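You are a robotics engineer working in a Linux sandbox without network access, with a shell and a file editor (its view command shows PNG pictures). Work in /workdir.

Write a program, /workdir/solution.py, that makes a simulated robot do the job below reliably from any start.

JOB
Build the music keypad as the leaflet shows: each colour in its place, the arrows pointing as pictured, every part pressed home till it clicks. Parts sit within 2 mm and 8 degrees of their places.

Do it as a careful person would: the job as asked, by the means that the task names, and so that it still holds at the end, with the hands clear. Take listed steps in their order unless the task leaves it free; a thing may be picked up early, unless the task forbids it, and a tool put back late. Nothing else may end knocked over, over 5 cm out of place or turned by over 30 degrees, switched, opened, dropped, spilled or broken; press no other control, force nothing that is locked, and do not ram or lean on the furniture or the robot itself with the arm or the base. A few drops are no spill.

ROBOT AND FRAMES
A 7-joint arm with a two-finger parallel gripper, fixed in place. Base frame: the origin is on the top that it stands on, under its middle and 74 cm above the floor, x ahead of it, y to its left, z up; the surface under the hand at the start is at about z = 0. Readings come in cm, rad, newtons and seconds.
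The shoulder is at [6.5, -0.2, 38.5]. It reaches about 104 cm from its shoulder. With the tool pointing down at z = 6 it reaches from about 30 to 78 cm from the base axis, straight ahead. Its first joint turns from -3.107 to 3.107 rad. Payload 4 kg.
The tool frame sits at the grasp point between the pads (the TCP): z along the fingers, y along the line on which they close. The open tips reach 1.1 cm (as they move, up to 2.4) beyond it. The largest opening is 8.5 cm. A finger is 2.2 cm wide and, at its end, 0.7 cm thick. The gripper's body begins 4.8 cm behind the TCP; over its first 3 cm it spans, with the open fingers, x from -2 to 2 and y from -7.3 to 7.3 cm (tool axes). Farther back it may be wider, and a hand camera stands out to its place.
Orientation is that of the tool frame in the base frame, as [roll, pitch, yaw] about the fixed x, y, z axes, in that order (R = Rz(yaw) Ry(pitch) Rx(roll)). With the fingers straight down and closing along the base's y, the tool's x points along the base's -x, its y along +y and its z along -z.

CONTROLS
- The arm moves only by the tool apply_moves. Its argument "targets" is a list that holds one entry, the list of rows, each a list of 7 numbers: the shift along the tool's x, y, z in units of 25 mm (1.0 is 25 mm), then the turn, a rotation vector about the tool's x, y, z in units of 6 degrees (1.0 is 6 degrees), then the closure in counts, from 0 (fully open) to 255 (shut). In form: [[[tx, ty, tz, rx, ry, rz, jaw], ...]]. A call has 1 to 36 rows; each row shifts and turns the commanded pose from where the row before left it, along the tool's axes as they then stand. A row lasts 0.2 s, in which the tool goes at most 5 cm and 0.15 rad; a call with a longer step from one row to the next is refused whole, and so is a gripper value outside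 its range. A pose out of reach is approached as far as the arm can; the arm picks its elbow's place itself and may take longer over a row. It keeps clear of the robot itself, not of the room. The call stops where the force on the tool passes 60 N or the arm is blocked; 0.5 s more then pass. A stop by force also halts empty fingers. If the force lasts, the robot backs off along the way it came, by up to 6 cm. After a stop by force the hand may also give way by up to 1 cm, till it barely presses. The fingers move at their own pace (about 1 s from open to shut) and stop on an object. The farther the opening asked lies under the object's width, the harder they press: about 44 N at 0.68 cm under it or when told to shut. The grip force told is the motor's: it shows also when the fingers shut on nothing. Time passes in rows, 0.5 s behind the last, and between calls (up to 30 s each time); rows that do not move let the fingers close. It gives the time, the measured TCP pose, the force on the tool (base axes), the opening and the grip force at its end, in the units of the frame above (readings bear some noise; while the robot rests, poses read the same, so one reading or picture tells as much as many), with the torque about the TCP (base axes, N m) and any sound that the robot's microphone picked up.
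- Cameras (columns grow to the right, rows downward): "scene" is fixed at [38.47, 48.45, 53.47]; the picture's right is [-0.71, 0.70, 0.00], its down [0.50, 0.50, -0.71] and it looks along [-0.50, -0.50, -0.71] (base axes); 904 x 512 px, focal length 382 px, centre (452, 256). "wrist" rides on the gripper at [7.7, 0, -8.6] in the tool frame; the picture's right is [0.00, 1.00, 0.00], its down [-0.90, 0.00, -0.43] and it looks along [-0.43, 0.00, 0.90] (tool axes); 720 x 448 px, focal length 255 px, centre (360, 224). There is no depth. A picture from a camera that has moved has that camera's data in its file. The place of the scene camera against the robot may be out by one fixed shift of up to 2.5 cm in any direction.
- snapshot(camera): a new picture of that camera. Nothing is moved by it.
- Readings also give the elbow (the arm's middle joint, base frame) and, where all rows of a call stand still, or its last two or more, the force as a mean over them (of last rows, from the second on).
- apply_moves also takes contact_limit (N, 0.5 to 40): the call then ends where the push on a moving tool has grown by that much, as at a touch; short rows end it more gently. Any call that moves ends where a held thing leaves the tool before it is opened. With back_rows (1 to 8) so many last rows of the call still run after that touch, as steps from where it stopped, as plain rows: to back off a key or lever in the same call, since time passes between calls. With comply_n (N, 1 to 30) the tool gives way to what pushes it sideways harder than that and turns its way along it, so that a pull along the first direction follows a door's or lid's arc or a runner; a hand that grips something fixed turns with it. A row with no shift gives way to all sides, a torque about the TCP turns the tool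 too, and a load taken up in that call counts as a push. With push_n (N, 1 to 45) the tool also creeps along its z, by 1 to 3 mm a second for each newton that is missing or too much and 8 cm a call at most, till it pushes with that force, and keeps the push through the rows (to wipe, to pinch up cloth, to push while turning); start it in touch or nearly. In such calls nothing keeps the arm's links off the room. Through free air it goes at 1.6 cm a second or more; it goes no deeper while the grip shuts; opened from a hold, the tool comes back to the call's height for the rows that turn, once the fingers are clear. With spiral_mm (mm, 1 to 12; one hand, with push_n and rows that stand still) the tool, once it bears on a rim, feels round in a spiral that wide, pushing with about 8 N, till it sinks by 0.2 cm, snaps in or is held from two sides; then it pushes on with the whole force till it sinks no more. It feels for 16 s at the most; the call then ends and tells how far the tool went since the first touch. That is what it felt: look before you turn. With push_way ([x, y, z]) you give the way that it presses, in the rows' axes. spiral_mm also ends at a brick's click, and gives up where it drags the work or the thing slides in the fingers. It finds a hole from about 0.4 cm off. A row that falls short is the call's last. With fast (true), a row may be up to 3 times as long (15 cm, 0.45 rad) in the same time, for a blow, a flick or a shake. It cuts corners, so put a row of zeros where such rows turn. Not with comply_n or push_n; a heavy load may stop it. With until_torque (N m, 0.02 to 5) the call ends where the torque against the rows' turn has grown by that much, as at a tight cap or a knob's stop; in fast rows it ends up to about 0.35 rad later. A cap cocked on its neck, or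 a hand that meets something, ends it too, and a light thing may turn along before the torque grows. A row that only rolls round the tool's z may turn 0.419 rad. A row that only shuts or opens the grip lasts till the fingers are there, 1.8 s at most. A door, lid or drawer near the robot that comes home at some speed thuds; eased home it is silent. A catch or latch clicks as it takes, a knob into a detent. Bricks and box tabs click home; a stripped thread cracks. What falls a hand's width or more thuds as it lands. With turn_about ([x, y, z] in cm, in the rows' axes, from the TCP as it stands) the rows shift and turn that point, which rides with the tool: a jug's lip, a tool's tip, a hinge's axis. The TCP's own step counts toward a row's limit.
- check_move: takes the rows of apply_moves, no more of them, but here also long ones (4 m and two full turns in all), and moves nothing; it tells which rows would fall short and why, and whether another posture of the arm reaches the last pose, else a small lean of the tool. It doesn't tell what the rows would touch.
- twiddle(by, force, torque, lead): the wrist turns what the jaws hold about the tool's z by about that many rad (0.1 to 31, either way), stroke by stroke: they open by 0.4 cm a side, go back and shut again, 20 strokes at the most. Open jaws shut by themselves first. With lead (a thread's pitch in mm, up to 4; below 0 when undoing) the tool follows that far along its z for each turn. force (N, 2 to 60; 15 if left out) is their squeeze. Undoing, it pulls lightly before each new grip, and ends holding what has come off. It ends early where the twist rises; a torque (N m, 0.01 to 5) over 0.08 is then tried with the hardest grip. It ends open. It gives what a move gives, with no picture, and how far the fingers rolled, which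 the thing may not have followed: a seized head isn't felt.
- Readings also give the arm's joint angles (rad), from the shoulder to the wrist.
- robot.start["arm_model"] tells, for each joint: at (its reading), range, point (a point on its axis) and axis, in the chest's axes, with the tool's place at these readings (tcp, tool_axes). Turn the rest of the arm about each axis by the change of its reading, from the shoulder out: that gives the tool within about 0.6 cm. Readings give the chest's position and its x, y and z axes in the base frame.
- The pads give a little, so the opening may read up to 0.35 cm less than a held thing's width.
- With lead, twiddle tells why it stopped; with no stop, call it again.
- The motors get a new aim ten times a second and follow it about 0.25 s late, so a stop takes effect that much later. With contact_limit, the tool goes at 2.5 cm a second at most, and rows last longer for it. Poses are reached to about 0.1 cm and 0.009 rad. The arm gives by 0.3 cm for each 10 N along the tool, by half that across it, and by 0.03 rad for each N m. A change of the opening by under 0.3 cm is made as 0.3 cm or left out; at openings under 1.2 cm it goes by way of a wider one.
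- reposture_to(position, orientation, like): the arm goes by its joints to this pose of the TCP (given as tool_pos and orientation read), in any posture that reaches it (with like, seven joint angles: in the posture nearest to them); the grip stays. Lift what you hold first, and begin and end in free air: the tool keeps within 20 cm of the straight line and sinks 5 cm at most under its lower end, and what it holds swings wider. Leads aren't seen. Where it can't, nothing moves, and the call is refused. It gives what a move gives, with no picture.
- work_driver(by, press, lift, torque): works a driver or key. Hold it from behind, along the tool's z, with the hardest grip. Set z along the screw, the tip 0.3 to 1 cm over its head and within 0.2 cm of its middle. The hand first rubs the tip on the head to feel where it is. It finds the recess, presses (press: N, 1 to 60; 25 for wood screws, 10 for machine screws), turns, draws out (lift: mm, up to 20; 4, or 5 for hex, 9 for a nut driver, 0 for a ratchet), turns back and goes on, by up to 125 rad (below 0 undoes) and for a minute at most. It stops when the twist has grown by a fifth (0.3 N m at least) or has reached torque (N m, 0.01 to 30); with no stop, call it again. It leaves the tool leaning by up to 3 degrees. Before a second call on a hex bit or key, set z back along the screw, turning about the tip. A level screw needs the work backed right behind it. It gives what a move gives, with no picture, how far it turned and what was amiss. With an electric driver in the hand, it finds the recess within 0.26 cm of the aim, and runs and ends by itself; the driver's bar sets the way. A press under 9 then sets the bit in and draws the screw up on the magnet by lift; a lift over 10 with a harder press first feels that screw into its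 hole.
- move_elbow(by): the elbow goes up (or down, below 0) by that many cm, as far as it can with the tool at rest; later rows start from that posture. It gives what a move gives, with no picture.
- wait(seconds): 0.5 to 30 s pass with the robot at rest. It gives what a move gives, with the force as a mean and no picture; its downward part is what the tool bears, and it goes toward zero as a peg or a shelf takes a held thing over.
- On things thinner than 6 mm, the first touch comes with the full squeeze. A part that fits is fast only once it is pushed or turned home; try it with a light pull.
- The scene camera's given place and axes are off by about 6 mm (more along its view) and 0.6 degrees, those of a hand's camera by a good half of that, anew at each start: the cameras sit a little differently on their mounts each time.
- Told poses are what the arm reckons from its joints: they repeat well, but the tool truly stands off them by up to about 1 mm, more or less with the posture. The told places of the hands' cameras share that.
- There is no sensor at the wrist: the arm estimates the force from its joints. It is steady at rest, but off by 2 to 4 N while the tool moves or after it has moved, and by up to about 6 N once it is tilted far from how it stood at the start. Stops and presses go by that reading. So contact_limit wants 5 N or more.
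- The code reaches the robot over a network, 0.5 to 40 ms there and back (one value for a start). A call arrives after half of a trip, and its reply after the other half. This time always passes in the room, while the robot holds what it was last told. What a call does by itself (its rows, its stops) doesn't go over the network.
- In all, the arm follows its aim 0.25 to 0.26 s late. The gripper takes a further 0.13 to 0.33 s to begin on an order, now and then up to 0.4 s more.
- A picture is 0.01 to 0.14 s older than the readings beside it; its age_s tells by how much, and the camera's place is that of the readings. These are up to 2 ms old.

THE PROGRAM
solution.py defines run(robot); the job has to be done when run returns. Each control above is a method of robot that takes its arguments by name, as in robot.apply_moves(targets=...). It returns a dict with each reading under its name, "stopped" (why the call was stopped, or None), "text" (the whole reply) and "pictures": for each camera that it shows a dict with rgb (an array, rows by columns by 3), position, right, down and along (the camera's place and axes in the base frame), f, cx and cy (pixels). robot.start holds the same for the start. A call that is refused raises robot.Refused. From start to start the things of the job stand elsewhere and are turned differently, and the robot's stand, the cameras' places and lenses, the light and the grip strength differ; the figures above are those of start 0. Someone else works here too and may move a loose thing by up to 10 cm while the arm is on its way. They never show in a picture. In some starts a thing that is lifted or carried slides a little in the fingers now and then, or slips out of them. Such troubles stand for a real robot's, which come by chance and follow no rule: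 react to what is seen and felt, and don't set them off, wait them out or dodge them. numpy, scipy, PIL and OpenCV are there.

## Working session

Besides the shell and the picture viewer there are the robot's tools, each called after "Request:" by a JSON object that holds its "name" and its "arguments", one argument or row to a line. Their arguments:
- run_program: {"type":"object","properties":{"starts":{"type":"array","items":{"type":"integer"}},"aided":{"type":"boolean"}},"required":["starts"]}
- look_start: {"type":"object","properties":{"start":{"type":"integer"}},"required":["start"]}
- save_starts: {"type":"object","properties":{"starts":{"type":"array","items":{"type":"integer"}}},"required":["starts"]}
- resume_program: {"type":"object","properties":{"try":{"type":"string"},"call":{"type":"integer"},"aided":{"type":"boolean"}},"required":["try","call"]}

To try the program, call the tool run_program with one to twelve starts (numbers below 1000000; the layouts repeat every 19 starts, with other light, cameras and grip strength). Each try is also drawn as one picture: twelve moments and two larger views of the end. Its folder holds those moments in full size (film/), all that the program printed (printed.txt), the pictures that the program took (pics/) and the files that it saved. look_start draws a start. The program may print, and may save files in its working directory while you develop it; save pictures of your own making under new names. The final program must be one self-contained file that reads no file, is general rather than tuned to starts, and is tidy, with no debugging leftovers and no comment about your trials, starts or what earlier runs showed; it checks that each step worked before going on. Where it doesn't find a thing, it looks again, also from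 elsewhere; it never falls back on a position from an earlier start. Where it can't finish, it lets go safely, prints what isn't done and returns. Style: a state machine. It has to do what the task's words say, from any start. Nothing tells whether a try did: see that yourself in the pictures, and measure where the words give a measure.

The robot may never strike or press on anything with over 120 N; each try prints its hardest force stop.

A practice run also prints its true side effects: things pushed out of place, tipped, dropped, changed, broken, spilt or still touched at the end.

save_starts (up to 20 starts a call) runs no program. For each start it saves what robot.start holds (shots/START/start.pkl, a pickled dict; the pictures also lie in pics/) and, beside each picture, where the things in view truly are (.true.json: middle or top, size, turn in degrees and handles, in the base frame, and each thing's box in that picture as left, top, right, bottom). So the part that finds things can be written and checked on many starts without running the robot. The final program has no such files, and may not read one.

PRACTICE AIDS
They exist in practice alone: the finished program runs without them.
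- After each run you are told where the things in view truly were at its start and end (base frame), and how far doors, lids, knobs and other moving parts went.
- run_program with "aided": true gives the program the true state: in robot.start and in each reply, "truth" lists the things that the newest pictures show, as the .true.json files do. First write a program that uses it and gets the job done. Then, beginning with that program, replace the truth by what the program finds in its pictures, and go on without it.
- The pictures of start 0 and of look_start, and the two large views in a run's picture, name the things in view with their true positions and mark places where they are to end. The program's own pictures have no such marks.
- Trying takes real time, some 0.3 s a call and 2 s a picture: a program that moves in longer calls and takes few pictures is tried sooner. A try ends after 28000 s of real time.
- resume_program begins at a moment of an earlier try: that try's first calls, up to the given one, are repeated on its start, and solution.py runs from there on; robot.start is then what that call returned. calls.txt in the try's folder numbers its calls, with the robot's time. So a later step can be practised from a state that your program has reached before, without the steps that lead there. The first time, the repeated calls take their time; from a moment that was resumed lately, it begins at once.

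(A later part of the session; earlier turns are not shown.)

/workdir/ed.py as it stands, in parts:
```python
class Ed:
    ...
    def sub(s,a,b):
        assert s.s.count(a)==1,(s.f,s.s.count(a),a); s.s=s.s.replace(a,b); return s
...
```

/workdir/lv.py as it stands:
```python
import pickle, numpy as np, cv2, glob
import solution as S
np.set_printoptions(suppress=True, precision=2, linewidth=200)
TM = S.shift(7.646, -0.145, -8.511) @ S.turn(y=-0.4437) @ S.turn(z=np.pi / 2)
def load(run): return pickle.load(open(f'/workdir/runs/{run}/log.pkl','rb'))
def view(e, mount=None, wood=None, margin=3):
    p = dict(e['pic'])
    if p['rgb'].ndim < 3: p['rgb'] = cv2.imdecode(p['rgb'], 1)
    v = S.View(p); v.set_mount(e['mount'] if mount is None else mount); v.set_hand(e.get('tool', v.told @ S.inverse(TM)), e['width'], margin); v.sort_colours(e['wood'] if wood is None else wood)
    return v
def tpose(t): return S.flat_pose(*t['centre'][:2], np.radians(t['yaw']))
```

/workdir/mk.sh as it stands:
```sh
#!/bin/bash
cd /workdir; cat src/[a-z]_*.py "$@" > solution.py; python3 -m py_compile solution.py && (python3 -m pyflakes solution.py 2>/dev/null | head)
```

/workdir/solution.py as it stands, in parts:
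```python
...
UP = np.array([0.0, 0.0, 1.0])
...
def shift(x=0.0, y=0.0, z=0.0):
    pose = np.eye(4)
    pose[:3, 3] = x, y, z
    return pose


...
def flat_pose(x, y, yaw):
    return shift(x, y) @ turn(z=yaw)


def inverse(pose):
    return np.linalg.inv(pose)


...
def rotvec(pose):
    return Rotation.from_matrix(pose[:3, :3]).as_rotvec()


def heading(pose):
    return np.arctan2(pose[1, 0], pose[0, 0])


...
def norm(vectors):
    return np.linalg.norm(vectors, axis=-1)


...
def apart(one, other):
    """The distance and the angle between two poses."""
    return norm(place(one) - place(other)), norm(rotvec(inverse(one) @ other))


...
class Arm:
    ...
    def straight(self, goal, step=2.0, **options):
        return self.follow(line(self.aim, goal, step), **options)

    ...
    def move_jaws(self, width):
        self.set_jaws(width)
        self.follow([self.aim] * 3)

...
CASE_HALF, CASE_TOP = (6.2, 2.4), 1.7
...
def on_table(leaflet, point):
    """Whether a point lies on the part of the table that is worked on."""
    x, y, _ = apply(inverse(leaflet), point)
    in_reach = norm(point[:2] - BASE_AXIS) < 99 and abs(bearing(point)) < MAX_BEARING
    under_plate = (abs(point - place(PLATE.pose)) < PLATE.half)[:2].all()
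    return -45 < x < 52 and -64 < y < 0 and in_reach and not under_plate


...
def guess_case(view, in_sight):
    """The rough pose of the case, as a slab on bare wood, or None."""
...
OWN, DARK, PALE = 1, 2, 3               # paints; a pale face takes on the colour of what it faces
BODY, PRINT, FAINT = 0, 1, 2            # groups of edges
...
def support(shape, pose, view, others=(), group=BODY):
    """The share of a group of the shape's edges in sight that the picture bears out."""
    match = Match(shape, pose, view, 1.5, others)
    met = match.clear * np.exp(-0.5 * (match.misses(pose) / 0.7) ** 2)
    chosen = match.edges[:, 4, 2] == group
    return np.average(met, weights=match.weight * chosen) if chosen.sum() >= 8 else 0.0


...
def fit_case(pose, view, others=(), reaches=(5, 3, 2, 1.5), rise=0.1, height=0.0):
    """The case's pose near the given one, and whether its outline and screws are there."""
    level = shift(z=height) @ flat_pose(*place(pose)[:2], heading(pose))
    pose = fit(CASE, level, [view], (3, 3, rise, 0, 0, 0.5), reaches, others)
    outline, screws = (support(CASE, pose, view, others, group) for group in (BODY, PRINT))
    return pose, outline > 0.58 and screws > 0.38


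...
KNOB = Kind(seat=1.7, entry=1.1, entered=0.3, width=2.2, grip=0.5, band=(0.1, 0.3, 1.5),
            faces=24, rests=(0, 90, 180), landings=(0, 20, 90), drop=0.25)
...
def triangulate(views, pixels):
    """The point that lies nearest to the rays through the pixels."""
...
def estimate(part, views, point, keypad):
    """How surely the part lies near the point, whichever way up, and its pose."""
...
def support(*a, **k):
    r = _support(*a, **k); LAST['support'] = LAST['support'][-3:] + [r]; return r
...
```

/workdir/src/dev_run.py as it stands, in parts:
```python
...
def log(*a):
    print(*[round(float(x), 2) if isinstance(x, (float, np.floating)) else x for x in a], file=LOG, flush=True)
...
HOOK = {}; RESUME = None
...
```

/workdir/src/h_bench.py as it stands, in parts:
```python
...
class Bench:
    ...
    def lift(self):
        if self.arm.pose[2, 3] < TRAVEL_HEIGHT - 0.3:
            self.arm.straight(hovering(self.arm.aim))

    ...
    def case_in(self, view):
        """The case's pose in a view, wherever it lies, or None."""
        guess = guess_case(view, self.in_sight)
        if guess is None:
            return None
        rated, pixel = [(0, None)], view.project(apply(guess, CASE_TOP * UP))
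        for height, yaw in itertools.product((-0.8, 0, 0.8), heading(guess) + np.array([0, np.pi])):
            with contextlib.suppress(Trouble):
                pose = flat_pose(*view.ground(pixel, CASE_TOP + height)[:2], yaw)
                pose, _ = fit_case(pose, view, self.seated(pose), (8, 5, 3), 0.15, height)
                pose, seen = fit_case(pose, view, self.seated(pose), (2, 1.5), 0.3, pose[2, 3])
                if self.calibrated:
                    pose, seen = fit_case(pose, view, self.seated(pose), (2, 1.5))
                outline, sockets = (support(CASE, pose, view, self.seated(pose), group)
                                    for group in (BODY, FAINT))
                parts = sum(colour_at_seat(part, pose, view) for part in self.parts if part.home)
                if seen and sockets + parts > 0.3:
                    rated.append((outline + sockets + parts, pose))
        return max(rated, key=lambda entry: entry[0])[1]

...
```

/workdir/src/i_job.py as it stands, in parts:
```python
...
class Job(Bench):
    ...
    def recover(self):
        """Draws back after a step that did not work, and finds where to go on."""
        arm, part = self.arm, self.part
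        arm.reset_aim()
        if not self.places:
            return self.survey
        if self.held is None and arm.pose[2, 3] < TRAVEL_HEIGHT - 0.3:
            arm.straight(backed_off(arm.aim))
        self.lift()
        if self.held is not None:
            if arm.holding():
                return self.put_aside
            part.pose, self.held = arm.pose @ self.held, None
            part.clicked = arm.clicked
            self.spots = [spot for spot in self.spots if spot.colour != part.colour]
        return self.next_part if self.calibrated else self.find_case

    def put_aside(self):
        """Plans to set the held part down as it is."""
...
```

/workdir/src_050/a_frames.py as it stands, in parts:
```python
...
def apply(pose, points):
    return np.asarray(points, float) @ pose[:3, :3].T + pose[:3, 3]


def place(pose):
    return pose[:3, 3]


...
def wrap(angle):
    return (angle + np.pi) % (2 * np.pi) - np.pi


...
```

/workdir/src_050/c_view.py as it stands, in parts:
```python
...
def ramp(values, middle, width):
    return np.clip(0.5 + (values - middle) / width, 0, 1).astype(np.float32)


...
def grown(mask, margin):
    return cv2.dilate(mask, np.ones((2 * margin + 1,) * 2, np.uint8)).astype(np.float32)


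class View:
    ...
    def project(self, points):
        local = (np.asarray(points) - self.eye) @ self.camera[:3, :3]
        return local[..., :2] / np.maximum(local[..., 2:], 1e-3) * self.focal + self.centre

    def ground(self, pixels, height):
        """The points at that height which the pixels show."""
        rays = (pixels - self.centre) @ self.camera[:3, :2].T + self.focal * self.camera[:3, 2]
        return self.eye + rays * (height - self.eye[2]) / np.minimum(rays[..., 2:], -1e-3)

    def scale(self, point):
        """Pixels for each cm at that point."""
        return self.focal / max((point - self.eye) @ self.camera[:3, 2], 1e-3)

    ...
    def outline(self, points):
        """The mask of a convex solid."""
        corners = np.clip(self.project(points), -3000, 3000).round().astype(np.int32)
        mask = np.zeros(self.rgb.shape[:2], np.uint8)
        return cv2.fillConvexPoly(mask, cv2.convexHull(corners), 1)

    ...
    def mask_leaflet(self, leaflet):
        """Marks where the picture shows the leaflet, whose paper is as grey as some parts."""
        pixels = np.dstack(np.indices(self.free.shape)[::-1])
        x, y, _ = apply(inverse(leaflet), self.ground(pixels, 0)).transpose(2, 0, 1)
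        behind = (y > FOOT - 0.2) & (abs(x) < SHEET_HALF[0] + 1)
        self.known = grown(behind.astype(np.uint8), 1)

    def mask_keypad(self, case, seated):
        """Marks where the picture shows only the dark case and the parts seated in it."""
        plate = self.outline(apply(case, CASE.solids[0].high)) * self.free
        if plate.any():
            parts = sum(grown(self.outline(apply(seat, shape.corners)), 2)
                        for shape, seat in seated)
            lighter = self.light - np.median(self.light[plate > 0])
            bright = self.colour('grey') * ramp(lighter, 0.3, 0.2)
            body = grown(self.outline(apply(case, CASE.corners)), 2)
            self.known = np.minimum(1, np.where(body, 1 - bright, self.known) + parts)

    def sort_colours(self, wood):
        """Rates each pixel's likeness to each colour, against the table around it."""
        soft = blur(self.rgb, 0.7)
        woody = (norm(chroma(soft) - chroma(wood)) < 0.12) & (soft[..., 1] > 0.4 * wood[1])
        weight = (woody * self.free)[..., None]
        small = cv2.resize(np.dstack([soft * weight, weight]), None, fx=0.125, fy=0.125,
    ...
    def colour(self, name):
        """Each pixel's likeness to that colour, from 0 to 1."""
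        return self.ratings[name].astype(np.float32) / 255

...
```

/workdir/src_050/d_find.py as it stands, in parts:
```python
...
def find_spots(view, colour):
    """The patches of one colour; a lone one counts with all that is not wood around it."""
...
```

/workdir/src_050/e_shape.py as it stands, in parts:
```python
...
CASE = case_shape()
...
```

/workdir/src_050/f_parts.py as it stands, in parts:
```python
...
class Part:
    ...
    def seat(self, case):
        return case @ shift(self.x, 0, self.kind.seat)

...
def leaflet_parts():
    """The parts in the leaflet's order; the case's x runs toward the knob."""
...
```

```bash
cd /workdir && sed -n 1,32p runs/059_start419/log.txt | cut -c1-200; cat sheet.py
```

```text
survey #0 None t 0.0
  votes 32.01 7 [37. 39.  0.] 36.0 [220.08 170.67 114.53]
find_case #17 None t 32.5
  case_in [71.87 15.72 -1.39] [0.   1.91 1.2  1.31 0.96]
calibrate #19 None t 36.9
  case_in None [0]
  case_in [72.03 15.83 -1.42] [0.   1.92 1.41 1.92 1.41 1.92 1.03]
  case_in [71.55 15.8  -1.38] [0.   1.9  1.32 1.89]
  case_in None [0]
  case_in [71.81 16.6  -1.43] [0.   1.93 1.4  1.93 1.39 1.93]
  case_in None [0]
  TROUBLE the case was lost from sight [0.32] None
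recover #31 None t 51.8
find_case #31 None t 51.8
  case_in [71.71 16.58 -1.41] [0.   1.92 1.34 1.92 1.27]
calibrate #35 None t 54.7
  case_in [71.81 16.62 -1.38] [0.   1.92 1.35 1.92 1.35]
  case_in [71.82 16.6  -1.44] [0.   1.91 1.4  1.91 1.05]
  case_in None [0]
  case_in None [0]
  case_in [72.08 15.88 -1.39] [0.   1.93 1.4  1.93 1.4  1.93]
  case_in [72.05 15.81 -1.39] [0.   1.88]
  leaflet True [-0.24 -0.33  0.  ] 0.26
  mount [ 0.02  0.09 -1.47] [0.   0.02 0.01 0.02] [71.77 16.17  0.  ]
seek #47 blue switch t 69.3
  measure [59.26 32.36  0.9 ] 0.85 2 0.0
  sure 0.85 [58.05 33.41  0.02] tilt 0.0 [-0.05  0.01  0.02] ([58.1, 33.4, 0.9], 0)
choose #51 blue switch t 73.8
  pick [ 0.57 61.52  3.    0.75 -0.   -0.  ] to [ 0.21 70.6   3.88 -0.65 -0.    0.  ] FIT 2.86
grasp #51 blue switch t 73.8
  w 1.57 held [0.49 0.   2.96] sure 0.8
carry #57 blue switch t 83.4
import sys,glob,json,cv2,numpy as np
run,t0,t1=sys.argv[1],float(sys.argv[2]),float(sys.argv[3])
snaps=[l.split() for l in open(f'runs/{run}/calls.txt') if 'snapshot' in l]
fs=sorted(glob.glob(f'runs/{run}/pics/*wrist.png'))[1:]
print(len(snaps),len(fs))
ims=[]
for s,f in zip(snaps,fs):
    if t0<=float(s[1])<=t1:
        im=cv2.resize(cv2.imread(f),(432,269)); j=json.load(open(f[:-3]+'json'))
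        cv2.putText(im,f"#{s[0]} {s[1]}s {np.round(j['position'],0)}",(5,260),0,0.5,(0,255,255),1); ims.append(im)
while len(ims)%4: ims.append(ims[0]*0)
cv2.imwrite('v/sheet.png',np.vstack([np.hstack(ims[k:k+4]) for k in range(0,len(ims),4)]))
```

```bash
cd /workdir && ./mk.sh && cat > t27.py <<'E'
import lv, cv2, numpy as np, solution as S
L=lv.load('059_start557')
es=[e for e in L if 190<=e['n']<=204]
print([(e['n'],e['state']) for e in es])
parts=S.leaflet_parts(); P={p.name:p for p in parts}
tiles=[]
for e in es[:6]:
    v=lv.view(e); seated=[(p.shape,p.seat(e['case'])) for p in parts if p.name in e['home']]
    v.mask_leaflet(e['leaflet']); v.mask_keypad(e['case'],seated)
    c=v.project(S.place(P['white cap'].seat(e['case']))).round().astype(int)
    def crop(im):
        im=im if im.ndim==3 else np.dstack([im*255]*3)
        return cv2.resize(cv2.getRectSubPix(im.astype(np.uint8),(110,110),(float(c[0]),float(c[1]))),(220,220),interpolation=cv2.INTER_CUBIC)[...,::-1]
    tiles.append(np.vstack([crop(v.rgb),crop(v.colour('grey')),crop(v.known),crop(v.colour('wood'))]))
    print(e['n'], [(s.point,round(s.score,2)) for s in S.find_spots(v,'grey')])
cv2.imwrite('v/a.png',np.hstack(tiles))
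E
python3 t27.py; grep -h "  mount" runs/*/log.txt | sed 's/.*mount \[//; s/\].*//' | python3 -c "
import sys,numpy as np
A=np.array([[float(x) for x in l.split()] for l in sys.stdin if len(l.split())==3]); print(len(A),A.mean(0),A.std(0),A.min(0),A.max(0)); print(np.sort(A[:,2])[:8], np.sort(A[:,2])[-8:])"
```

```text
[(191, 'insert'), (196, 'seek'), (198, 'seek'), (200, 'seek'), (202, 'seek'), (204, 'seek')]
191 [(array([ 33.21, -26.68,   0.9 ]), np.float64(0.15)), (array([ 35.03, -26.19,   0.9 ]), np.float64(0.06))]
196 [(array([43.87, -5.19,  0.9 ]), np.float32(0.41)), (array([ 34.9 , -19.13,   0.9 ]), np.float64(0.25)), (array([ 33.56, -26.87,   0.9 ]), np.float64(0.15)), (array([ 35.84, -26.59,   0.9 ]), np.float64(0.07))]
198 [(array([ 32.29, -20.21,   0.9 ]), np.float64(0.08))]
200 [(array([44.09, -4.88,  0.9 ]), np.float32(0.37)), (array([ 35.03, -19.11,   0.9 ]), np.float64(0.29)), (array([ 33.6 , -26.84,   0.9 ]), np.float64(0.15)), (array([ 35.92, -26.47,   0.9 ]), np.float64(0.08))]
202 [(array([ 33.33, -26.65,   0.9 ]), np.float64(0.13)), (array([ 35.33, -26.14,   0.9 ]), np.float64(0.07))]
204 [(array([ 31.86, -43.31,   0.9 ]), np.float32(0.76)), (array([ 33.61, -26.48,   0.9 ]), np.float64(0.13)), (array([ 35.91, -25.74,   0.9 ]), np.float64(0.07))]
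75 [ 0.0976      0.02173333 -0.1588    ] [0.21193609 0.27564409 0.42300815] [-0.35 -0.59 -1.47] [0.5  0.77 0.79]
[-1.47 -1.23 -1.07 -0.96 -0.95 -0.75 -0.74 -0.69] [0.3  0.42 0.49 0.53 0.53 0.59 0.67 0.79]
```

View /workdir/v/a.png

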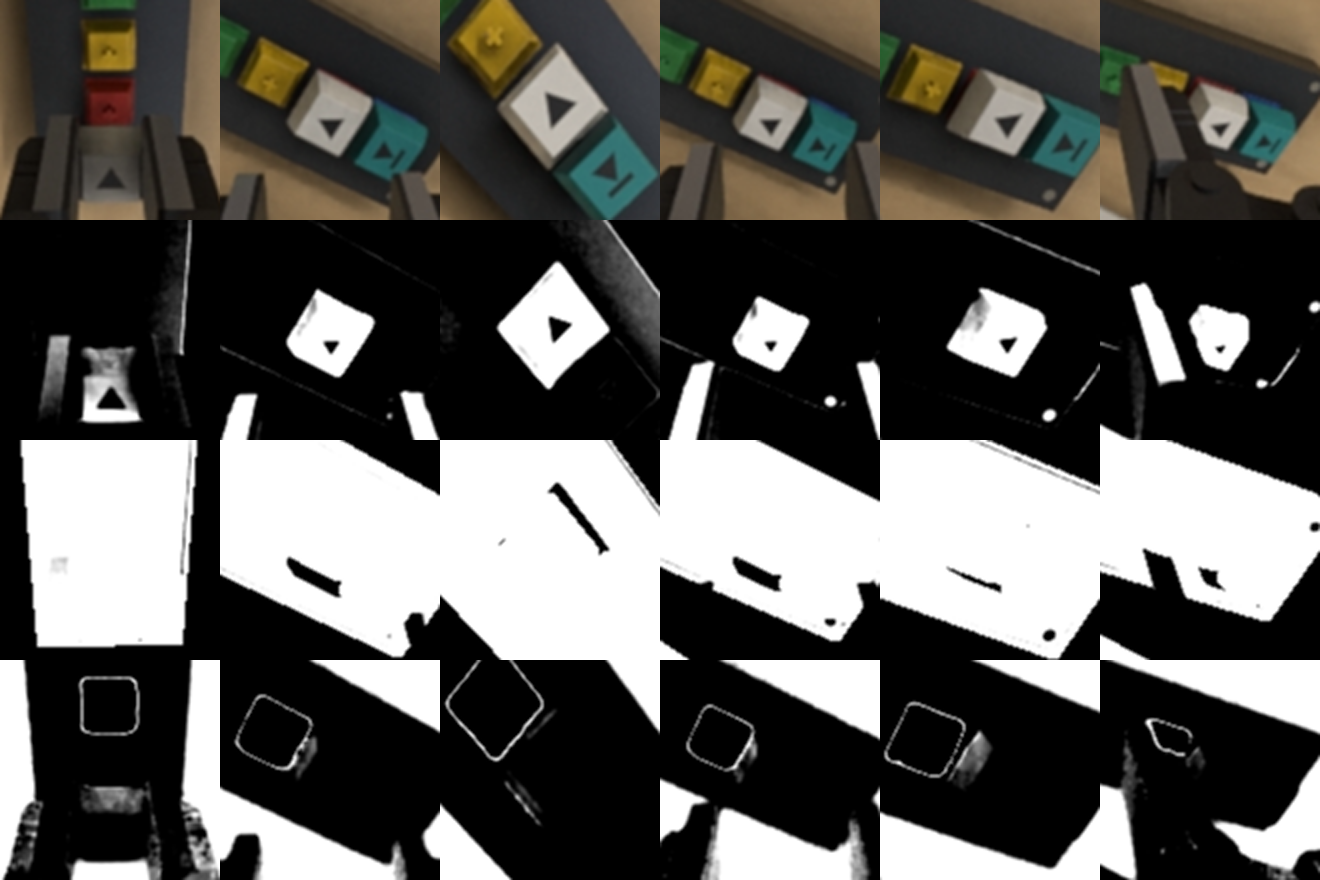

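```bash
cd /workdir && nproc && ls runs/*/log.pkl | wc -l && cat src/dev_drop.py src/dev_t.py src/dev_r.py && cat > t28.py <<'E'
import lv, cv2, glob, pickle, numpy as np, solution as S
from multiprocessing import Pool
cv2.setNumThreads(1)
parts=S.leaflet_parts()
def one(f):
    run=f.split('/')[1]; out=[]
    try: L=lv.load(run)
    except Exception: return out
    for k,e in enumerate(L):
        if e.get('state') not in ('verify','inspect') or not e.get('home') or e.get('leaflet') is None: continue
        v=lv.view(e); case=e['case']
        plate=v.outline(S.apply(case,S.CASE.solids[0].high))*v.free
        if not plate.any(): continue
        bright=v.colour('grey')*S.ramp(v.light-np.median(v.light[plate>0]),0.3,0.2)*v.free
        for p in parts:
            if p.colour=='grey' and (p.name in e['home'] or p.name==e['part']): bright*=1-S.grown(v.outline(S.apply(p.seat(case),p.shape.corners)),2)
        for p in parts:
            if p.colour!='grey' and p.name in e['home']:
                a=(bright*v.outline(S.apply(p.seat(case),p.shape.corners))).sum()/v.scale(S.place(p.seat(case)))**2
                out.append((float(a),run,k,p.name))
    return out
if __name__=='__main__':
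    fs=sorted(glob.glob('runs/*/log.pkl'))[-70:]
    with Pool() as P: R=sum(P.map(one,fs),[])
    R.sort(reverse=True); a=np.array([r[0] for r in R]); print(len(a),[(t,(a>t).mean()) for t in (0.1,0.25,0.5,1)])
    seen=set(); tiles=[]
    for r in R:
        if r[1] in seen: continue
        seen.add(r[1]); print(r)
        e=lv.load(r[1])[r[2]]; v=lv.view(e); p=[p for p in parts if p.name==r[3]][0]; c=v.project(S.place(p.seat(e['case'])))
        crop=lambda im: cv2.resize(cv2.getRectSubPix((im if im.ndim==3 else np.dstack([im*255]*3)).astype(np.uint8),(110,110),(float(c[0]),float(c[1]))),(180,180),interpolation=cv2.INTER_CUBIC)[...,::-1]
        tiles.append(np.vstack([crop(v.rgb),crop(v.colour('grey'))]))
        if len(seen)==8: break
    cv2.imwrite('v/a.png',np.hstack(tiles))
E
time OMP_NUM_THREADS=1 OPENBLAS_NUM_THREADS=1 python3 t28.py
```

```text
2
132
RNG = np.random.default_rng(SEED); DROPS = {}
def drop(self):
    p = self.part; DROPS[p.name] = DROPS.get(p.name, 0) + 1
    if DROPS[p.name] <= COUNT.get(p.colour if p.colour != 'grey' else p.name, 0):
        off = self.case[:3, :3] @ np.r_[RNG.uniform(-1, 1, 2) * RNG.choice([0.3, 1.0, 2.0]), 0]
        c = place(self.arm.aim @ self.held)
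        self.arm.straight(shift(*c + off) @ turn(*RNG.uniform(-1, 1, 3) * RNG.choice([0.1, 0.3])) @ shift(*-c) @ self.arm.aim)
        self.arm.move_jaws(3.0); self.arm.move_jaws(0); self.robot.snapshot(camera='wrist')
        t = self.robot.truth.get(p.name); log('DROP', p.name, t and apply(inverse(self.case), t['centre']), t and t['tilt'])
HOOK['insert'] = drop
_hs = Dev.has_slid
def hs(self, view):
    r = _hs(self, view); d = OFFS.pop(self.part.name, 0)
    if d:
        a = RNG.uniform(0, 6.28); self.held = shift(d * np.cos(a), d * np.sin(a)) @ self.held; log('OFFSET', d, a)
    return r
Dev.has_slid = hs
SEED = None
COUNT = {'red': 1, 'green': 1, 'teal': 1, 'orange': 1, 'knob': 1}
OFFS = {'yellow switch': 0.2, 'pink cap': 0.2}
RESUME = ('038_start169', 545)
2942 [(0.1, np.float64(0.04826648538409246)), (0.25, np.float64(0.011216859279401768)), (0.5, np.float64(0.007138001359619306)), (1, np.float64(0.002379333786539769))]
(1.467119438788383, '049_start229', 26, 'blue switch')
(1.4455622692364305, '059_start524', 24, 'blue switch')
(1.2488460289431866, '032_start144', 28, 'blue switch')
(1.2405805129085725, '038_start163', 35, 'blue switch')
(0.9559882520351431, '038_start164', 73, 'blue switch')
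(0.7669776440158836, '038_start162', 235, 'teal cap')
(0.7202329333559789, '059_start581', 31, 'blue switch')
(0.516623388651004, '031_start145', 28, 'blue switch')
real	0m26.191s
user	0m44.018s
sys	0m1.921s
```

View /workdir/v/a.png

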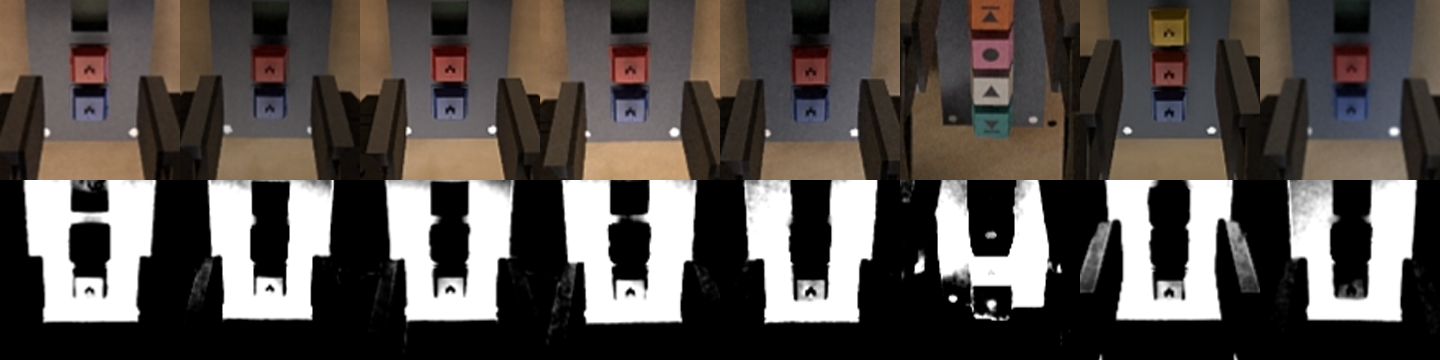

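```bash
cd /workdir && cat > e_.py <<'E'
from ed import Ed
with Ed('c_view.py') as e:
    e.sub('''            parts = sum(grown(self.outline(apply(seat, shape.corners)), 2)
                        for shape, seat in seated)
            lighter = self.light - np.median(self.light[plate > 0])
            bright = self.colour('grey') * ramp(lighter, 0.3, 0.2)
            body = grown(self.outline(apply(case, CASE.corners)), 2)
            self.known = np.minimum(1, np.where(body, 1 - bright, self.known) + parts)
''', '''            lighter = self.light - np.median(self.light[plate > 0])
            foreign = self.colour('grey') * ramp(lighter, 0.3, 0.2)
            keypad = np.zeros_like(foreign)
            for shape, pose in [(CASE, case), *seated]:
                covered = grown(self.outline(apply(pose, shape.corners)), 2)
                keypad += covered
                if shape.solids[0].paint == PALE:
                    foreign *= 1 - covered
            self.known = np.where(keypad, 1 - foreign, self.known)
''')
with Ed('i_job.py') as e:
    e.sub('''            part.clicked = arm.clicked
            self.spots = [spot for spot in self.spots if spot.colour != part.colour]
''', '''            self.spots = [spot for spot in self.spots if spot.colour != part.colour]
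            if arm.clicked:             # it may have slipped right into its seat
                return self.verify
''')
E
python3 e_.py && ./mk.sh && cat > t29.py <<'E'
import lv, cv2, glob, sys, numpy as np, solution as S, itertools, contextlib
from solution import *
from multiprocessing import Pool
cv2.setNumThreads(1)
def case_in(view, leaflet, heights):
    guess = guess_case(view, lambda v,p: on_table(leaflet,p))
    if guess is None: return None
    rated, pixel = {}, view.project(apply(guess, CASE_TOP * UP))
    for height, yaw in itertools.product(heights, heading(guess) + np.array([0, np.pi])):
        with contextlib.suppress(Trouble):
            pose = flat_pose(*view.ground(pixel, CASE_TOP + height)[:2], yaw)
            pose, _ = fit_case(pose, view, [], (8, 5, 3), 0.15, height)
            pose, seen = fit_case(pose, view, [], (2, 1.5), 0.3, pose[2, 3])
            outline, sockets = (support(CASE, pose, view, [], group) for group in (BODY, FAINT))
            if seen and sockets > 0.3: rated[(round(height,2),yaw)]=(outline + sockets, pose)
    return rated
SETS={'3':(-.8,0,.8),'5':(-1.6,-.8,0,.8,1.6),'7':(-1.8,-1.2,-.6,0,.6,1.2,1.8)}
ALL=sorted({h for s in SETS.values() for h in s})
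def one(run):
    L=lv.load(run); good=[e for e in L if e['state']=='seek'][0]; out=[]
    rng=np.random.default_rng(1)
    for e in [e for e in L if e['state']=='calibrate'][-6:][::2]:
        for dz in (-2,-1.4,0,1.4,2):
            v=lv.view(e, mount=good['mount']@shift(*rng.normal(0,.25,2),dz), margin=12)
            r=case_in(v,good['leaflet'],ALL) or {}
            row=[]
            for name,hs in SETS.items():
                c=[x for k,x in r.items() if k[0] in hs]
                if not c: row.append(0); continue
                p=max(c,key=lambda x:x[0])[1]; row.append(1 if apart(p,good['case'])[1]<0.1 else -1)
            out.append((dz,*row))
    return out
if __name__=='__main__':
    runs=[f.split('/')[1] for f in sorted(glob.glob('runs/0[45]*/log.pkl'))][-16:]
    with Pool() as P: R=np.array(sum(P.map(one,runs),[]))
    for dz in sorted(set(R[:,0])):
        A=R[R[:,0]==dz,1:]; print(dz,len(A),'ok',(A==1).mean(0),'wrong',(A==-1).mean(0))
E
time OMP_NUM_THREADS=1 OPENBLAS_NUM_THREADS=1 python3 t29.py; cat > t30.py <<'E'
import lv, cv2, numpy as np, solution as S
L=lv.load('059_start557')
parts=S.leaflet_parts(); P={p.name:p for p in parts}
V=[];px=[]
for e in [e for e in L if e['n'] in (196,198)]:
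    v=lv.view(e); seated=[(p.shape,p.seat(e['case'])) for p in parts if p.name in e['home']]
    v.mask_leaflet(e['leaflet']); v.mask_keypad(e['case'],seated)
    sp=S.find_spots(v,'grey'); print([(s.point,round(s.score,2)) for s in sp], v.known.dtype)
    s=min(sp,key=lambda s:S.norm(s.point-(33.4,-19.9,1))); V.append(v); px.append(v.project(s.point))
pt=S.triangulate(V,px); print(pt)
for n in ('white cap','knob'):
    sure,pose=S.estimate(P[n],V,pt,[(S.CASE,e['case'])]+seated); E=S.inverse(P['white cap'].seat(e['case']))@pose; print(n,sure,S.place(E),S.rotvec(E))
E
python3 t30.py
```

```text
-2.0 48 ok [0.83 0.88 0.9 ] wrong [0.02 0.02 0.06]
-1.4 48 ok [0.96 0.96 0.98] wrong [0. 0. 0.]
0.0 48 ok [0.98 0.98 0.98] wrong [0. 0. 0.]
1.4 48 ok [0.69 0.69 0.73] wrong [0.04 0.04 0.06]
2.0 48 ok [0.5  0.52 0.6 ] wrong [0.02 0.02 0.02]
[(array([ 33.93, -19.34,   0.9 ]), np.float32(0.39)), (array([43.87, -5.19,  0.9 ]), np.float32(0.41)), (array([ 33.56, -26.87,   0.9 ]), np.float64(0.15)), (array([ 35.84, -26.59,   0.9 ]), np.float64(0.07))] float32
[(array([ 33.17, -19.97,   0.9 ]), np.float32(0.31))] float32
[ 33.36 -19.94   2.81]
white cap 0.9458740254227123 [-0.   -0.08  0.18] [-0.01 -0.   -0.02]
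knob 0.7560571890686957 [-0.17  0.76 -0.06] [ 1.22  1.21 -1.22]
real	1m39.258s
user	3m0.158s
sys	0m0.491s
```

```bash
cd /workdir && cat > t31.py <<'E'
from t29 import *
def show(v,poses):
    im=(v.rgb*(0.6+0.4*v.free[...,None]))[...,::-1].astype(np.uint8).copy()
    for p,c in poses:
        if p is not None: cv2.polylines(im,[v.project(apply(p,CASE.solids[0].high)).round().astype(np.int32)],True,c,1)
    return im[60:400,190:530]
tiles=[]
def diag(v,good,tag):
    g=guess_case(v,lambda v,p:True)
    r=case_in(v,good['leaflet'],SETS['5'])
    if r: return
    info=[];best=None
    if g is not None:
        pixel=v.project(apply(g,CASE_TOP*UP))
        for h in SETS['5']:
            yaw=heading(g)+np.pi*(abs(wrap(heading(g)-heading(good['case'])))>1.5)
            try:
                p=flat_pose(*v.ground(pixel,CASE_TOP+h)[:2],yaw); p,_=fit_case(p,v,[],(8,5,3),.15,h); p,_=fit_case(p,v,[],(2,1.5),.3,p[2,3])
                info.append((*[support(CASE,p,v,[],k) for k in (0,1,2)],p[2,3],p))
            except Trouble: pass
        best=max(info,key=lambda i:i[0])
    print(tag,'guess',g is not None,best and np.array(best[:4]),round(v.eye[2],1))
    if len(tiles)<12: tiles.append(show(v,[(g,(0,0,255)),(best and best[4],(0,255,0))]))
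L=lv.load('059_start419'); good=[e for e in L if e['state']=='seek'][0]
for e in L:
    if e['state']=='calibrate' and e['n']<32: diag(lv.view(e,margin=12),good,e['n'])
for run in [f.split('/')[1] for f in sorted(glob.glob('runs/0[45]*/log.pkl'))][-16:]:
    L=lv.load(run); good=[e for e in L if e['state']=='seek'][0]
    for e in [e for e in L if e['state']=='calibrate'][-6:][::2]:
        diag(lv.view(e,mount=good['mount']@shift(z=1.4),margin=12),good,(run,e['n']))
while len(tiles)%4: tiles.append(tiles[0]*0)
cv2.imwrite('v/a.png',np.vstack([np.hstack(tiles[k:k+4]) for k in range(0,len(tiles),4)]))
E
python3 t31.py
```

```text
21 guess True [ 0.75  0.07  0.53 -1.42] 15.2
('044_start734561', 25) guess True [ 0.87  0.34  0.5  -1.32] 16.9
('049_start229', 21) guess False None 15.8
('059_start417', 17) guess True [ 0.74  0.04  0.43 -1.26] 16.0
('059_start419', 41) guess True [ 0.83  0.09  0.52 -1.31] 16.4
('059_start546', 25) guess True [0.7  0.33 0.27 0.1 ] 17.0
('059_start557', 21) guess True [ 0.76  0.01  0.52 -1.28] 16.8
```

View /workdir/v/a.png

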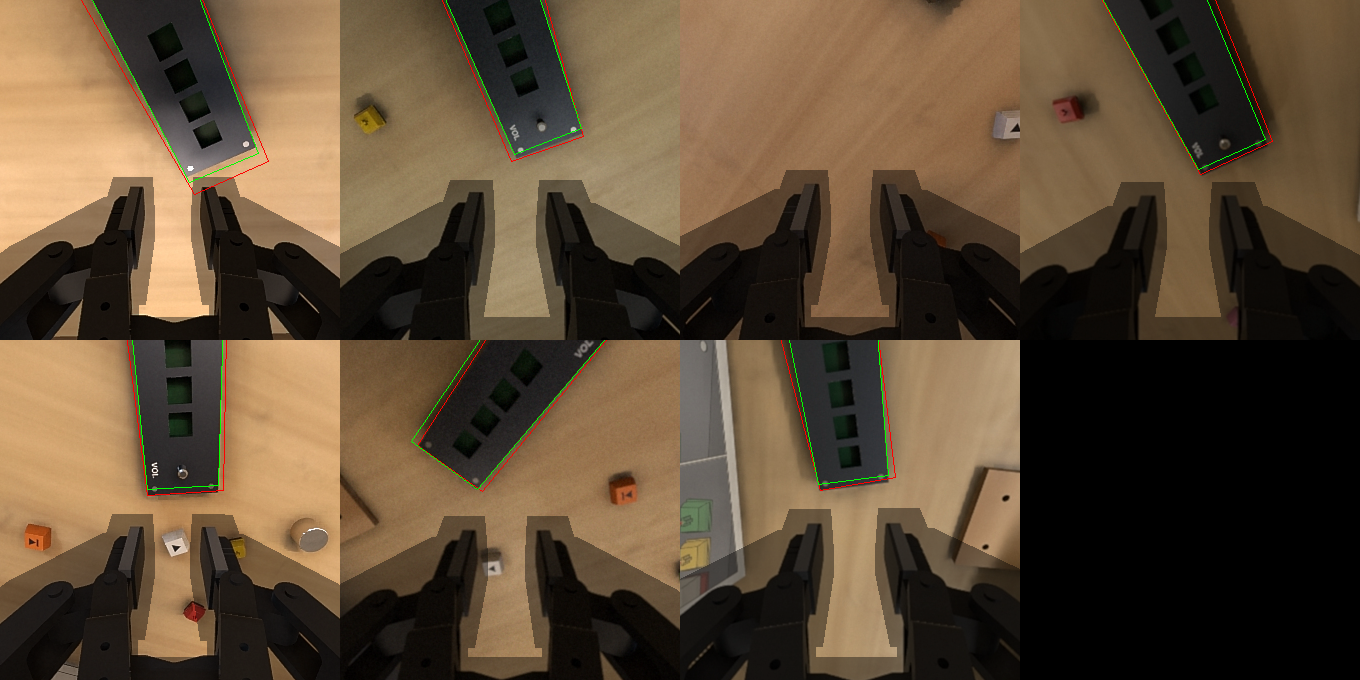

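```bash
cd /workdir && cat > t32.py <<'E'
from t29 import *
H3=(-.8,0,.8); H5=(-1.6,-.8,0,.8,1.6); H3b=(-1.1,0,1.1)
V={'3':(H3,(0,)),'5':(H5,(0,)),'3x3':(H3,(-.4,0,.4)),'3bx3':(H3b,(-.4,0,.4)),'5x3':(H5,(-.4,0,.4)),'5x2':(H5,(-.25,.25))}
KEYS=sorted({(h,a) for hs,As in V.values() for h in hs for a in As})
def rated(view,leaflet):
    guess = guess_case(view, lambda v,p: on_table(leaflet,p))
    if guess is None: return None
    out, pixel = [], view.project(apply(guess, CASE_TOP * UP))
    for (height, along), yaw in itertools.product(KEYS, heading(guess) + np.array([0, np.pi])):
        with contextlib.suppress(Trouble):
            pose = flat_pose(*view.ground(pixel, CASE_TOP + height)[:2], yaw) @ shift(along)
            pose, _ = fit_case(pose, view, [], (8, 5, 3), 0.15, height)
            pose, seen = fit_case(pose, view, [], (2, 1.5), 0.3, pose[2, 3])
            outline, sockets = (support(CASE, pose, view, [], group) for group in (BODY, FAINT))
            if seen and sockets > 0.3: out.append((outline + sockets, pose, (height,along), sockets))
    return out
def one(run):
    L=lv.load(run); good=[e for e in L if e['state']=='seek'][0]; out=[]
    rng=np.random.default_rng(1)
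    for e in [e for e in L if e['state']=='calibrate'][-6:][::2]:
        for dz in (-2,-1.4,0,1.4,2):
            v=lv.view(e, mount=good['mount']@shift(*rng.normal(0,.25,2),dz), margin=12)
            r=rated(v,good['leaflet'])
            row=[]
            for name,(hs,As) in V.items():
                c=[x for x in r or [] if x[2][0] in hs and x[2][1] in As]
                if not c: row.append(0 if r is not None else 2); continue
                p=max(c,key=lambda x:x[0])[1]; row.append(1 if apart(p,good['case'])[1]<0.1 else -1)
            out.append((dz,*row))
    return out
if __name__=='__main__':
    runs=[f.split('/')[1] for f in sorted(glob.glob('runs/0[45]*/log.pkl'))][-16:]
    with Pool() as P: R=np.array(sum(P.map(one,runs),[]))
    print(list(V))
    for dz in sorted(set(R[:,0])):
        A=R[R[:,0]==dz,1:]; print(dz,len(A),'ok',(A==1).mean(0),'wrong',(A==-1).mean(0),'noguess',(A==2).mean())
E
time OMP_NUM_THREADS=1 OPENBLAS_NUM_THREADS=1 python3 t32.py
```

```text
['3', '5', '3x3', '3bx3', '5x3', '5x2']
-2.0 48 ok [0.83 0.88 0.98 0.98 0.98 0.98] wrong [0.02 0.02 0.   0.   0.   0.  ] noguess 0.020833333333333332
-1.4 48 ok [0.96 0.96 0.98 0.98 0.98 0.98] wrong [0. 0. 0. 0. 0. 0.] noguess 0.020833333333333332
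0.0 48 ok [0.98 0.98 0.98 0.98 0.98 0.98] wrong [0. 0. 0. 0. 0. 0.] noguess 0.020833333333333332
1.4 48 ok [0.69 0.69 0.98 0.98 0.98 0.98] wrong [0.04 0.04 0.   0.   0.   0.  ] noguess 0.020833333333333332
2.0 48 ok [0.5  0.52 0.92 0.92 0.94 0.85] wrong [0.02 0.02 0.   0.   0.   0.  ] noguess 0.020833333333333332
real	3m38.807s
user	6m46.489s
sys	0m0.512s
```

```bash
cd /workdir && cat > e_.py <<'E'
from ed import Ed
with Ed('h_bench.py') as e:
    e.sub('''        for height, yaw in itertools.product((-0.8, 0, 0.8), heading(guess) + np.array([0, np.pi])):
            with contextlib.suppress(Trouble):
                pose = flat_pose(*view.ground(pixel, CASE_TOP + height)[:2], yaw)
''', '''        for height, along, flip in itertools.product((-1, 0, 1), (-0.4, 0, 0.4), (0, np.pi)):
            with contextlib.suppress(Trouble):
                x, y, _ = view.ground(pixel, CASE_TOP + height)
                pose = flat_pose(x, y, heading(guess) + flip) @ shift(along)
''')
E
python3 e_.py && ./mk.sh && python3 chk.py | grep -v shadow; awk 'length>100' solution.py
cat > src/dev_low.py <<'E'
RNG = np.random.default_rng(); DROPS = {}
COUNT = {'white cap': 2, 'knob': 1, RNG.choice(['blue switch', 'red switch', 'yellow switch', 'green switch']): 1, RNG.choice(['teal cap', 'pink cap', 'orange cap']): 1}
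def drop(self):
    p = self.part; DROPS[p.name] = DROPS.get(p.name, 0) + 1
    if DROPS[p.name] <= COUNT.get(p.name, 0):
        goal = p.seat(self.case) @ inverse(self.held); top = self.arm.aim[2, 3] - goal[2, 3]
        along = 0
        if RNG.random() < 0.5 and p.colour == 'grey': along = RNG.uniform(-8, -2) if p.kind is KNOB else RNG.uniform(-2, 4)
        z = top if along else RNG.uniform(p.kind.entry + 0.1, top)
        off = self.case[:3, :3] @ np.r_[RNG.uniform(-1, 1, 2) * RNG.choice([0.02, 0.15]) + (along, 0), z]
        self.arm.straight(shift(*off) @ goal)
        self.arm.move_jaws(3.0); self.lift(); self.arm.move_jaws(0); self.robot.snapshot(camera='wrist')
        t = self.robot.truth.get(p.name); log('DROP', p.name, along, z, t and apply(inverse(self.case), t['centre']), t and t['tilt'], self.arm.clicked)
HOOK['insert'] = drop
E
./mk.sh src/dev_run.py src/dev_low.py
```

```text
unused {'run'}
never read set()
unknown set()
```

Request:
{"name": "run_program", "arguments": {
  "starts": [557,587,598,573,590,500],
  "aided": true
}}

```text
start 557: the program ran to its end; ended at 702 s after 439 calls; force stops 0; side effects: none; picture: runs/060_start557/film.png
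truly, at the start (base frame, cm): keypad case middle [34.0, -22.0, 1.4], turned -75.0 degrees; blue key switch middle [19.2, -38.4, 0.9], turned 54.0 degrees; teal key cap middle [3.5, -26.7, 0.5], turned 17.0 degrees; red key switch middle [23.0, -37.2, 0.9], turned -85.0 degrees; white key cap middle [20.5, -23.1, 0.5], turned -48.0 degrees; yellow key switch middle [14.6, -29.6, 0.9], turned 13.0 degrees; pink key cap middle [8.6, -49.7, 0.5], turned -144.0 degrees; green key switch middle [6.8, -36.1, 0.9], turned -142.0 degrees; orange key cap middle [19.9, -47.1, 0.5], turned -164.0 degrees; volume knob middle [31.5, -43.0, 0.8], turned 16.0 degrees; keypad leaflet middle [50.6, -26.9, 13.3], turned -89.0 degrees; switch holder middle [18.8, -14.0, 0.4], turned -89.0 degrees
truly, at the end (base frame, cm): keypad case middle [34.0, -22.0, 1.4], turned -75.0 degrees; teal key cap middle [32.9, -18.0, 2.9], turned -75.0 degrees; white key cap middle [33.4, -19.9, 3.0], turned -75.0 degrees; pink key cap middle [33.9, -21.7, 2.9], turned -165.0 degrees; orange key cap middle [34.4, -23.5, 2.9], turned -75.0 degrees; volume knob middle [35.1, -26.2, 2.5], turned -16.0 degrees; switch holder middle [18.8, -14.0, 0.4], turned -89.0 degrees; keypad leaflet middle [50.6, -26.9, 13.3], turned -89.0 degrees
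insert: the blue switch slipped out
carry: the green switch slipped out
carry: the teal cap slipped out
insert: the white cap slipped out
insert: the orange cap slipped out
insert: the knob slipped out
The keypad is built.
{'green switch set down': 2, 'teal cap set down': 2} calls 439 pics 116 t 702.4 cpu 88 maxf 26 MB 437

start 587: the program ran to its end; ended at 734 s after 484 calls; force stops 0; side effects: none; picture: runs/060_start587/film.png
truly, at the start (base frame, cm): keypad case middle [56.5, 45.5, 1.4], turned 120.0 degrees; blue key switch middle [30.5, 47.0, 0.9], turned 9.0 degrees; teal key cap middle [41.0, 32.5, 0.5], turned -173.0 degrees; red key switch middle [49.1, 36.4, 0.9], turned 145.0 degrees; white key cap middle [60.4, 14.1, 0.5], turned 166.0 degrees; yellow key switch middle [48.5, 30.7, 0.9], turned -93.0 degrees; pink key cap middle [72.7, 24.4, 0.5], turned -166.0 degrees; green key switch middle [59.1, 20.6, 0.9], turned 37.0 degrees; orange key cap middle [44.7, 42.1, 0.5], turned -37.0 degrees; volume knob middle [58.4, 30.7, 0.8], turned 124.0 degrees; switch holder middle [31.7, 32.0, 0.4], turned 2.0 degrees; keypad leaflet middle [49.2, 64.4, 13.3], turned 4.0 degrees
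truly, at the end (base frame, cm): keypad case middle [56.5, 45.6, 1.4], turned 120.0 degrees; teal key cap middle [58.6, 42.0, 2.9], turned 120.0 degrees; white key cap middle [57.6, 43.7, 2.9], turned 120.0 degrees; pink key cap middle [56.7, 45.3, 2.9], turned -57.0 degrees; orange key cap middle [55.7, 47.0, 2.9], turned 120.0 degrees; volume knob middle [54.3, 49.4, 2.5], turned -19.0 degrees; keypad leaflet middle [49.2, 64.4, 13.3], turned 4.0 degrees; switch holder middle [31.7, 32.0, 0.4], turned 2.0 degrees
insert: the red switch slipped out
insert: the white cap slipped out
insert: the white cap slipped out
insert: the pink cap slipped out
insert: the knob slipped out
The keypad is built.
{'red switch set down': 2, 'white cap set down': 2, 'knob set down': 1} calls 484 pics 121 t 734.2 cpu 86 maxf 27 MB 337

start 598: the program ran to its end; ended at 756 s after 482 calls; force stops 0; side effects: none; picture: runs/060_start598/film.png
truly, at the start (base frame, cm): keypad case middle [47.9, 38.9, 1.4], turned -68.0 degrees; teal key cap middle [57.1, 18.2, 0.5], turned -178.0 degrees; white key cap middle [58.7, 45.7, 0.5], turned -105.0 degrees; yellow key switch middle [59.8, 32.8, 0.9], turned -78.0 degrees; pink key cap middle [61.4, 21.0, 0.5], turned 178.0 degrees; volume knob middle [68.2, 17.9, 0.8], turned 43.0 degrees; switch holder middle [35.0, 27.3, 0.4], turned 5.0 degrees
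truly, at the end (base frame, cm): keypad case middle [47.8, 39.8, 1.4], turned -68.0 degrees; teal key cap middle [46.3, 43.6, 2.9], turned -69.0 degrees; white key cap middle [47.0, 41.8, 2.9], turned -68.0 degrees; pink key cap middle [47.7, 40.0, 2.9], turned 112.0 degrees; orange key cap middle [48.5, 38.3, 2.9], turned -68.0 degrees; volume knob middle [49.5, 35.7, 2.5], turned -39.0 degrees; switch holder middle [35.0, 27.3, 0.4], turned 5.0 degrees; keypad leaflet middle [55.7, 60.5, 13.3], turned 9.0 degrees
insert: the blue switch slipped out
insert: the teal cap slipped out
insert: the white cap slipped out
insert: the white cap slipped out
insert: the knob slipped out
The keypad is built.
{'yellow switch set down': 3, 'white cap set down': 2} calls 482 pics 127 t 756.1 cpu 103 maxf 33 MB 462

start 573: the program ran to its end; ended at 902 s after 558 calls; force stops 0; side effects: none; picture: runs/060_start573/film.png
truly, at the start (base frame, cm): keypad case middle [26.6, 29.5, 1.4], turned -117.0 degrees; blue key switch middle [3.0, 24.2, 0.9], turned -142.0 degrees; teal key cap middle [37.1, 5.2, 0.5], turned 96.0 degrees; red key switch middle [30.9, 19.1, 0.9], turned 39.0 degrees; white key cap middle [23.6, 16.9, 0.5], turned 118.0 degrees; yellow key switch middle [29.5, 9.3, 0.9], turned 58.0 degrees; pink key cap middle [58.7, 10.0, 0.5], turned -36.0 degrees; green key switch middle [22.3, 9.0, 0.9], turned 79.0 degrees; orange key cap middle [33.2, -3.8, 0.5], turned 172.0 degrees; volume knob middle [31.1, 14.0, 0.8], turned 57.0 degrees
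truly, at the end (base frame, cm): keypad case middle [26.6, 29.5, 1.4], turned -117.0 degrees; teal key cap middle [28.5, 33.2, 2.9], turned -117.0 degrees; white key cap middle [27.6, 31.5, 2.9], turned -117.0 degrees; pink key cap middle [26.8, 29.8, 2.9], turned -27.0 degrees; orange key cap middle [25.9, 28.1, 2.9], turned -117.0 degrees; volume knob middle [24.6, 25.6, 2.5], turned -70.0 degrees; switch holder middle [12.2, 17.5, 0.4], turned -6.0 degrees; keypad leaflet middle [33.1, 47.7, 13.3], turned -6.0 degrees
carry: the blue switch slipped out
insert: the blue switch slipped out
insert: the white cap slipped out
insert: the white cap slipped out
grasp: the pink cap slipped out
carry: the orange cap slipped out
insert: the orange cap slipped out
insert: the knob slipped out
insert: the knob slid in the fingers
The keypad is built.
{'blue switch set down': 1, 'white cap set down': 4, 'knob set down': 2} calls 558 pics 149 t 902.2 cpu 109 maxf 23 MB 540

start 590: the program ran to its end; ended at 947 s after 592 calls; force stops 0; side effects: none; picture: runs/060_start590/film.png
truly, at the start (base frame, cm): keypad case middle [71.8, 16.2, 1.4], turned 154.0 degrees; blue key switch middle [58.1, 33.4, 0.9], turned 76.0 degrees; teal key cap middle [61.5, 1.7, 0.5], turned -19.0 degrees; red key switch middle [54.9, 23.4, 0.9], turned -151.0 degrees; white key cap middle [62.1, 21.5, 0.5], turned -98.0 degrees; yellow key switch middle [59.6, 17.5, 0.9], turned -15.0 degrees; pink key cap middle [46.1, 17.0, 0.5], turned -74.0 degrees; green key switch middle [50.8, 32.6, 0.9], turned -72.0 degrees; orange key cap middle [67.9, 31.0, 0.5], turned -132.0 degrees; volume knob middle [58.0, 12.0, 0.8], turned -11.0 degrees; keypad leaflet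 middle [37.3, 38.7, 13.3], turned 37.0 degrees
truly, at the end (base frame, cm): keypad case middle [71.7, 16.1, 1.4], turned 155.0 degrees; blue key switch middle [75.4, 14.4, 1.8], turned -25.0 degrees; teal key cap middle [75.4, 14.4, 2.9], turned 154.0 degrees; red key switch middle [73.7, 15.2, 1.8], turned 155.0 degrees; white key cap middle [73.7, 15.2, 2.9], turned 154.0 degrees; yellow key switch middle [71.9, 16.0, 1.8], turned -26.0 degrees; pink key cap middle [71.9, 16.0, 2.9], turned -116.0 degrees; green key switch middle [70.2, 16.8, 1.8], turned -25.0 degrees; orange key cap middle [70.2, 16.8, 2.9], turned 155.0 degrees; volume knob middle [67.7, 18.0, 2.5], turned -84.0 degrees; switch holder middle [40.7, 10.1, 0.4], turned 40.0 degrees; keypad leaflet middle [37.3, 38.7, 13.3], turned 37.0 degrees
insert: the yellow switch slipped out
carry: the green switch slipped out
insert: the white cap slipped out
insert: the white cap slipped out
carry: the white cap slipped out
carry: the pink cap slipped out
carry: the orange cap slipped out
insert: the orange cap slipped out
insert: the knob slipped out
The keypad is built.
{'green switch set down': 3, 'white cap set down': 3, 'knob set down': 1} calls 592 pics 159 t 946.9 cpu 126 maxf 32 MB 432

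start 500: the program ran to its end; ended at 576 s after 394 calls; force stops 0; side effects: none; picture: runs/060_start500/film.png
truly, at the start (base frame, cm): keypad case middle [34.0, -22.0, 1.4], turned -75.0 degrees; blue key switch middle [19.2, -38.4, 0.9], turned 54.0 degrees; teal key cap middle [3.5, -26.7, 0.5], turned 17.0 degrees; red key switch middle [23.0, -37.2, 0.9], turned -85.0 degrees; white key cap middle [20.5, -23.1, 0.5], turned -48.0 degrees; yellow key switch middle [14.6, -29.6, 0.9], turned 13.0 degrees; pink key cap middle [8.6, -49.7, 0.5], turned -144.0 degrees; green key switch middle [6.8, -36.1, 0.9], turned -142.0 degrees; orange key cap middle [19.9, -47.1, 0.5], turned -164.0 degrees; volume knob middle [31.5, -43.0, 0.8], turned 16.0 degrees; switch holder middle [18.8, -14.0, 0.4], turned -89.0 degrees
truly, at the end (base frame, cm): keypad case middle [33.9, -22.1, 1.4], turned -76.0 degrees; teal key cap middle [33.0, -18.1, 2.9], turned -77.0 degrees; white key cap middle [33.4, -20.0, 3.0], turned -76.0 degrees; pink key cap middle [33.9, -21.8, 2.9], turned -168.0 degrees; orange key cap middle [34.3, -23.7, 2.9], turned -77.0 degrees; volume knob middle [35.0, -26.4, 2.5], turned -81.0 degrees; switch holder middle [18.8, -14.0, 0.4], turned -89.0 degrees; keypad leaflet middle [50.6, -26.9, 13.3], turned -89.0 degrees
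insert: the red switch slipped out
insert: the white cap slipped out
insert: the pink cap slipped out
insert: the knob slipped out
The keypad is built.
{'knob set down': 3} calls 394 pics 102 t 576.4 cpu 62 maxf 25 MB 478
```

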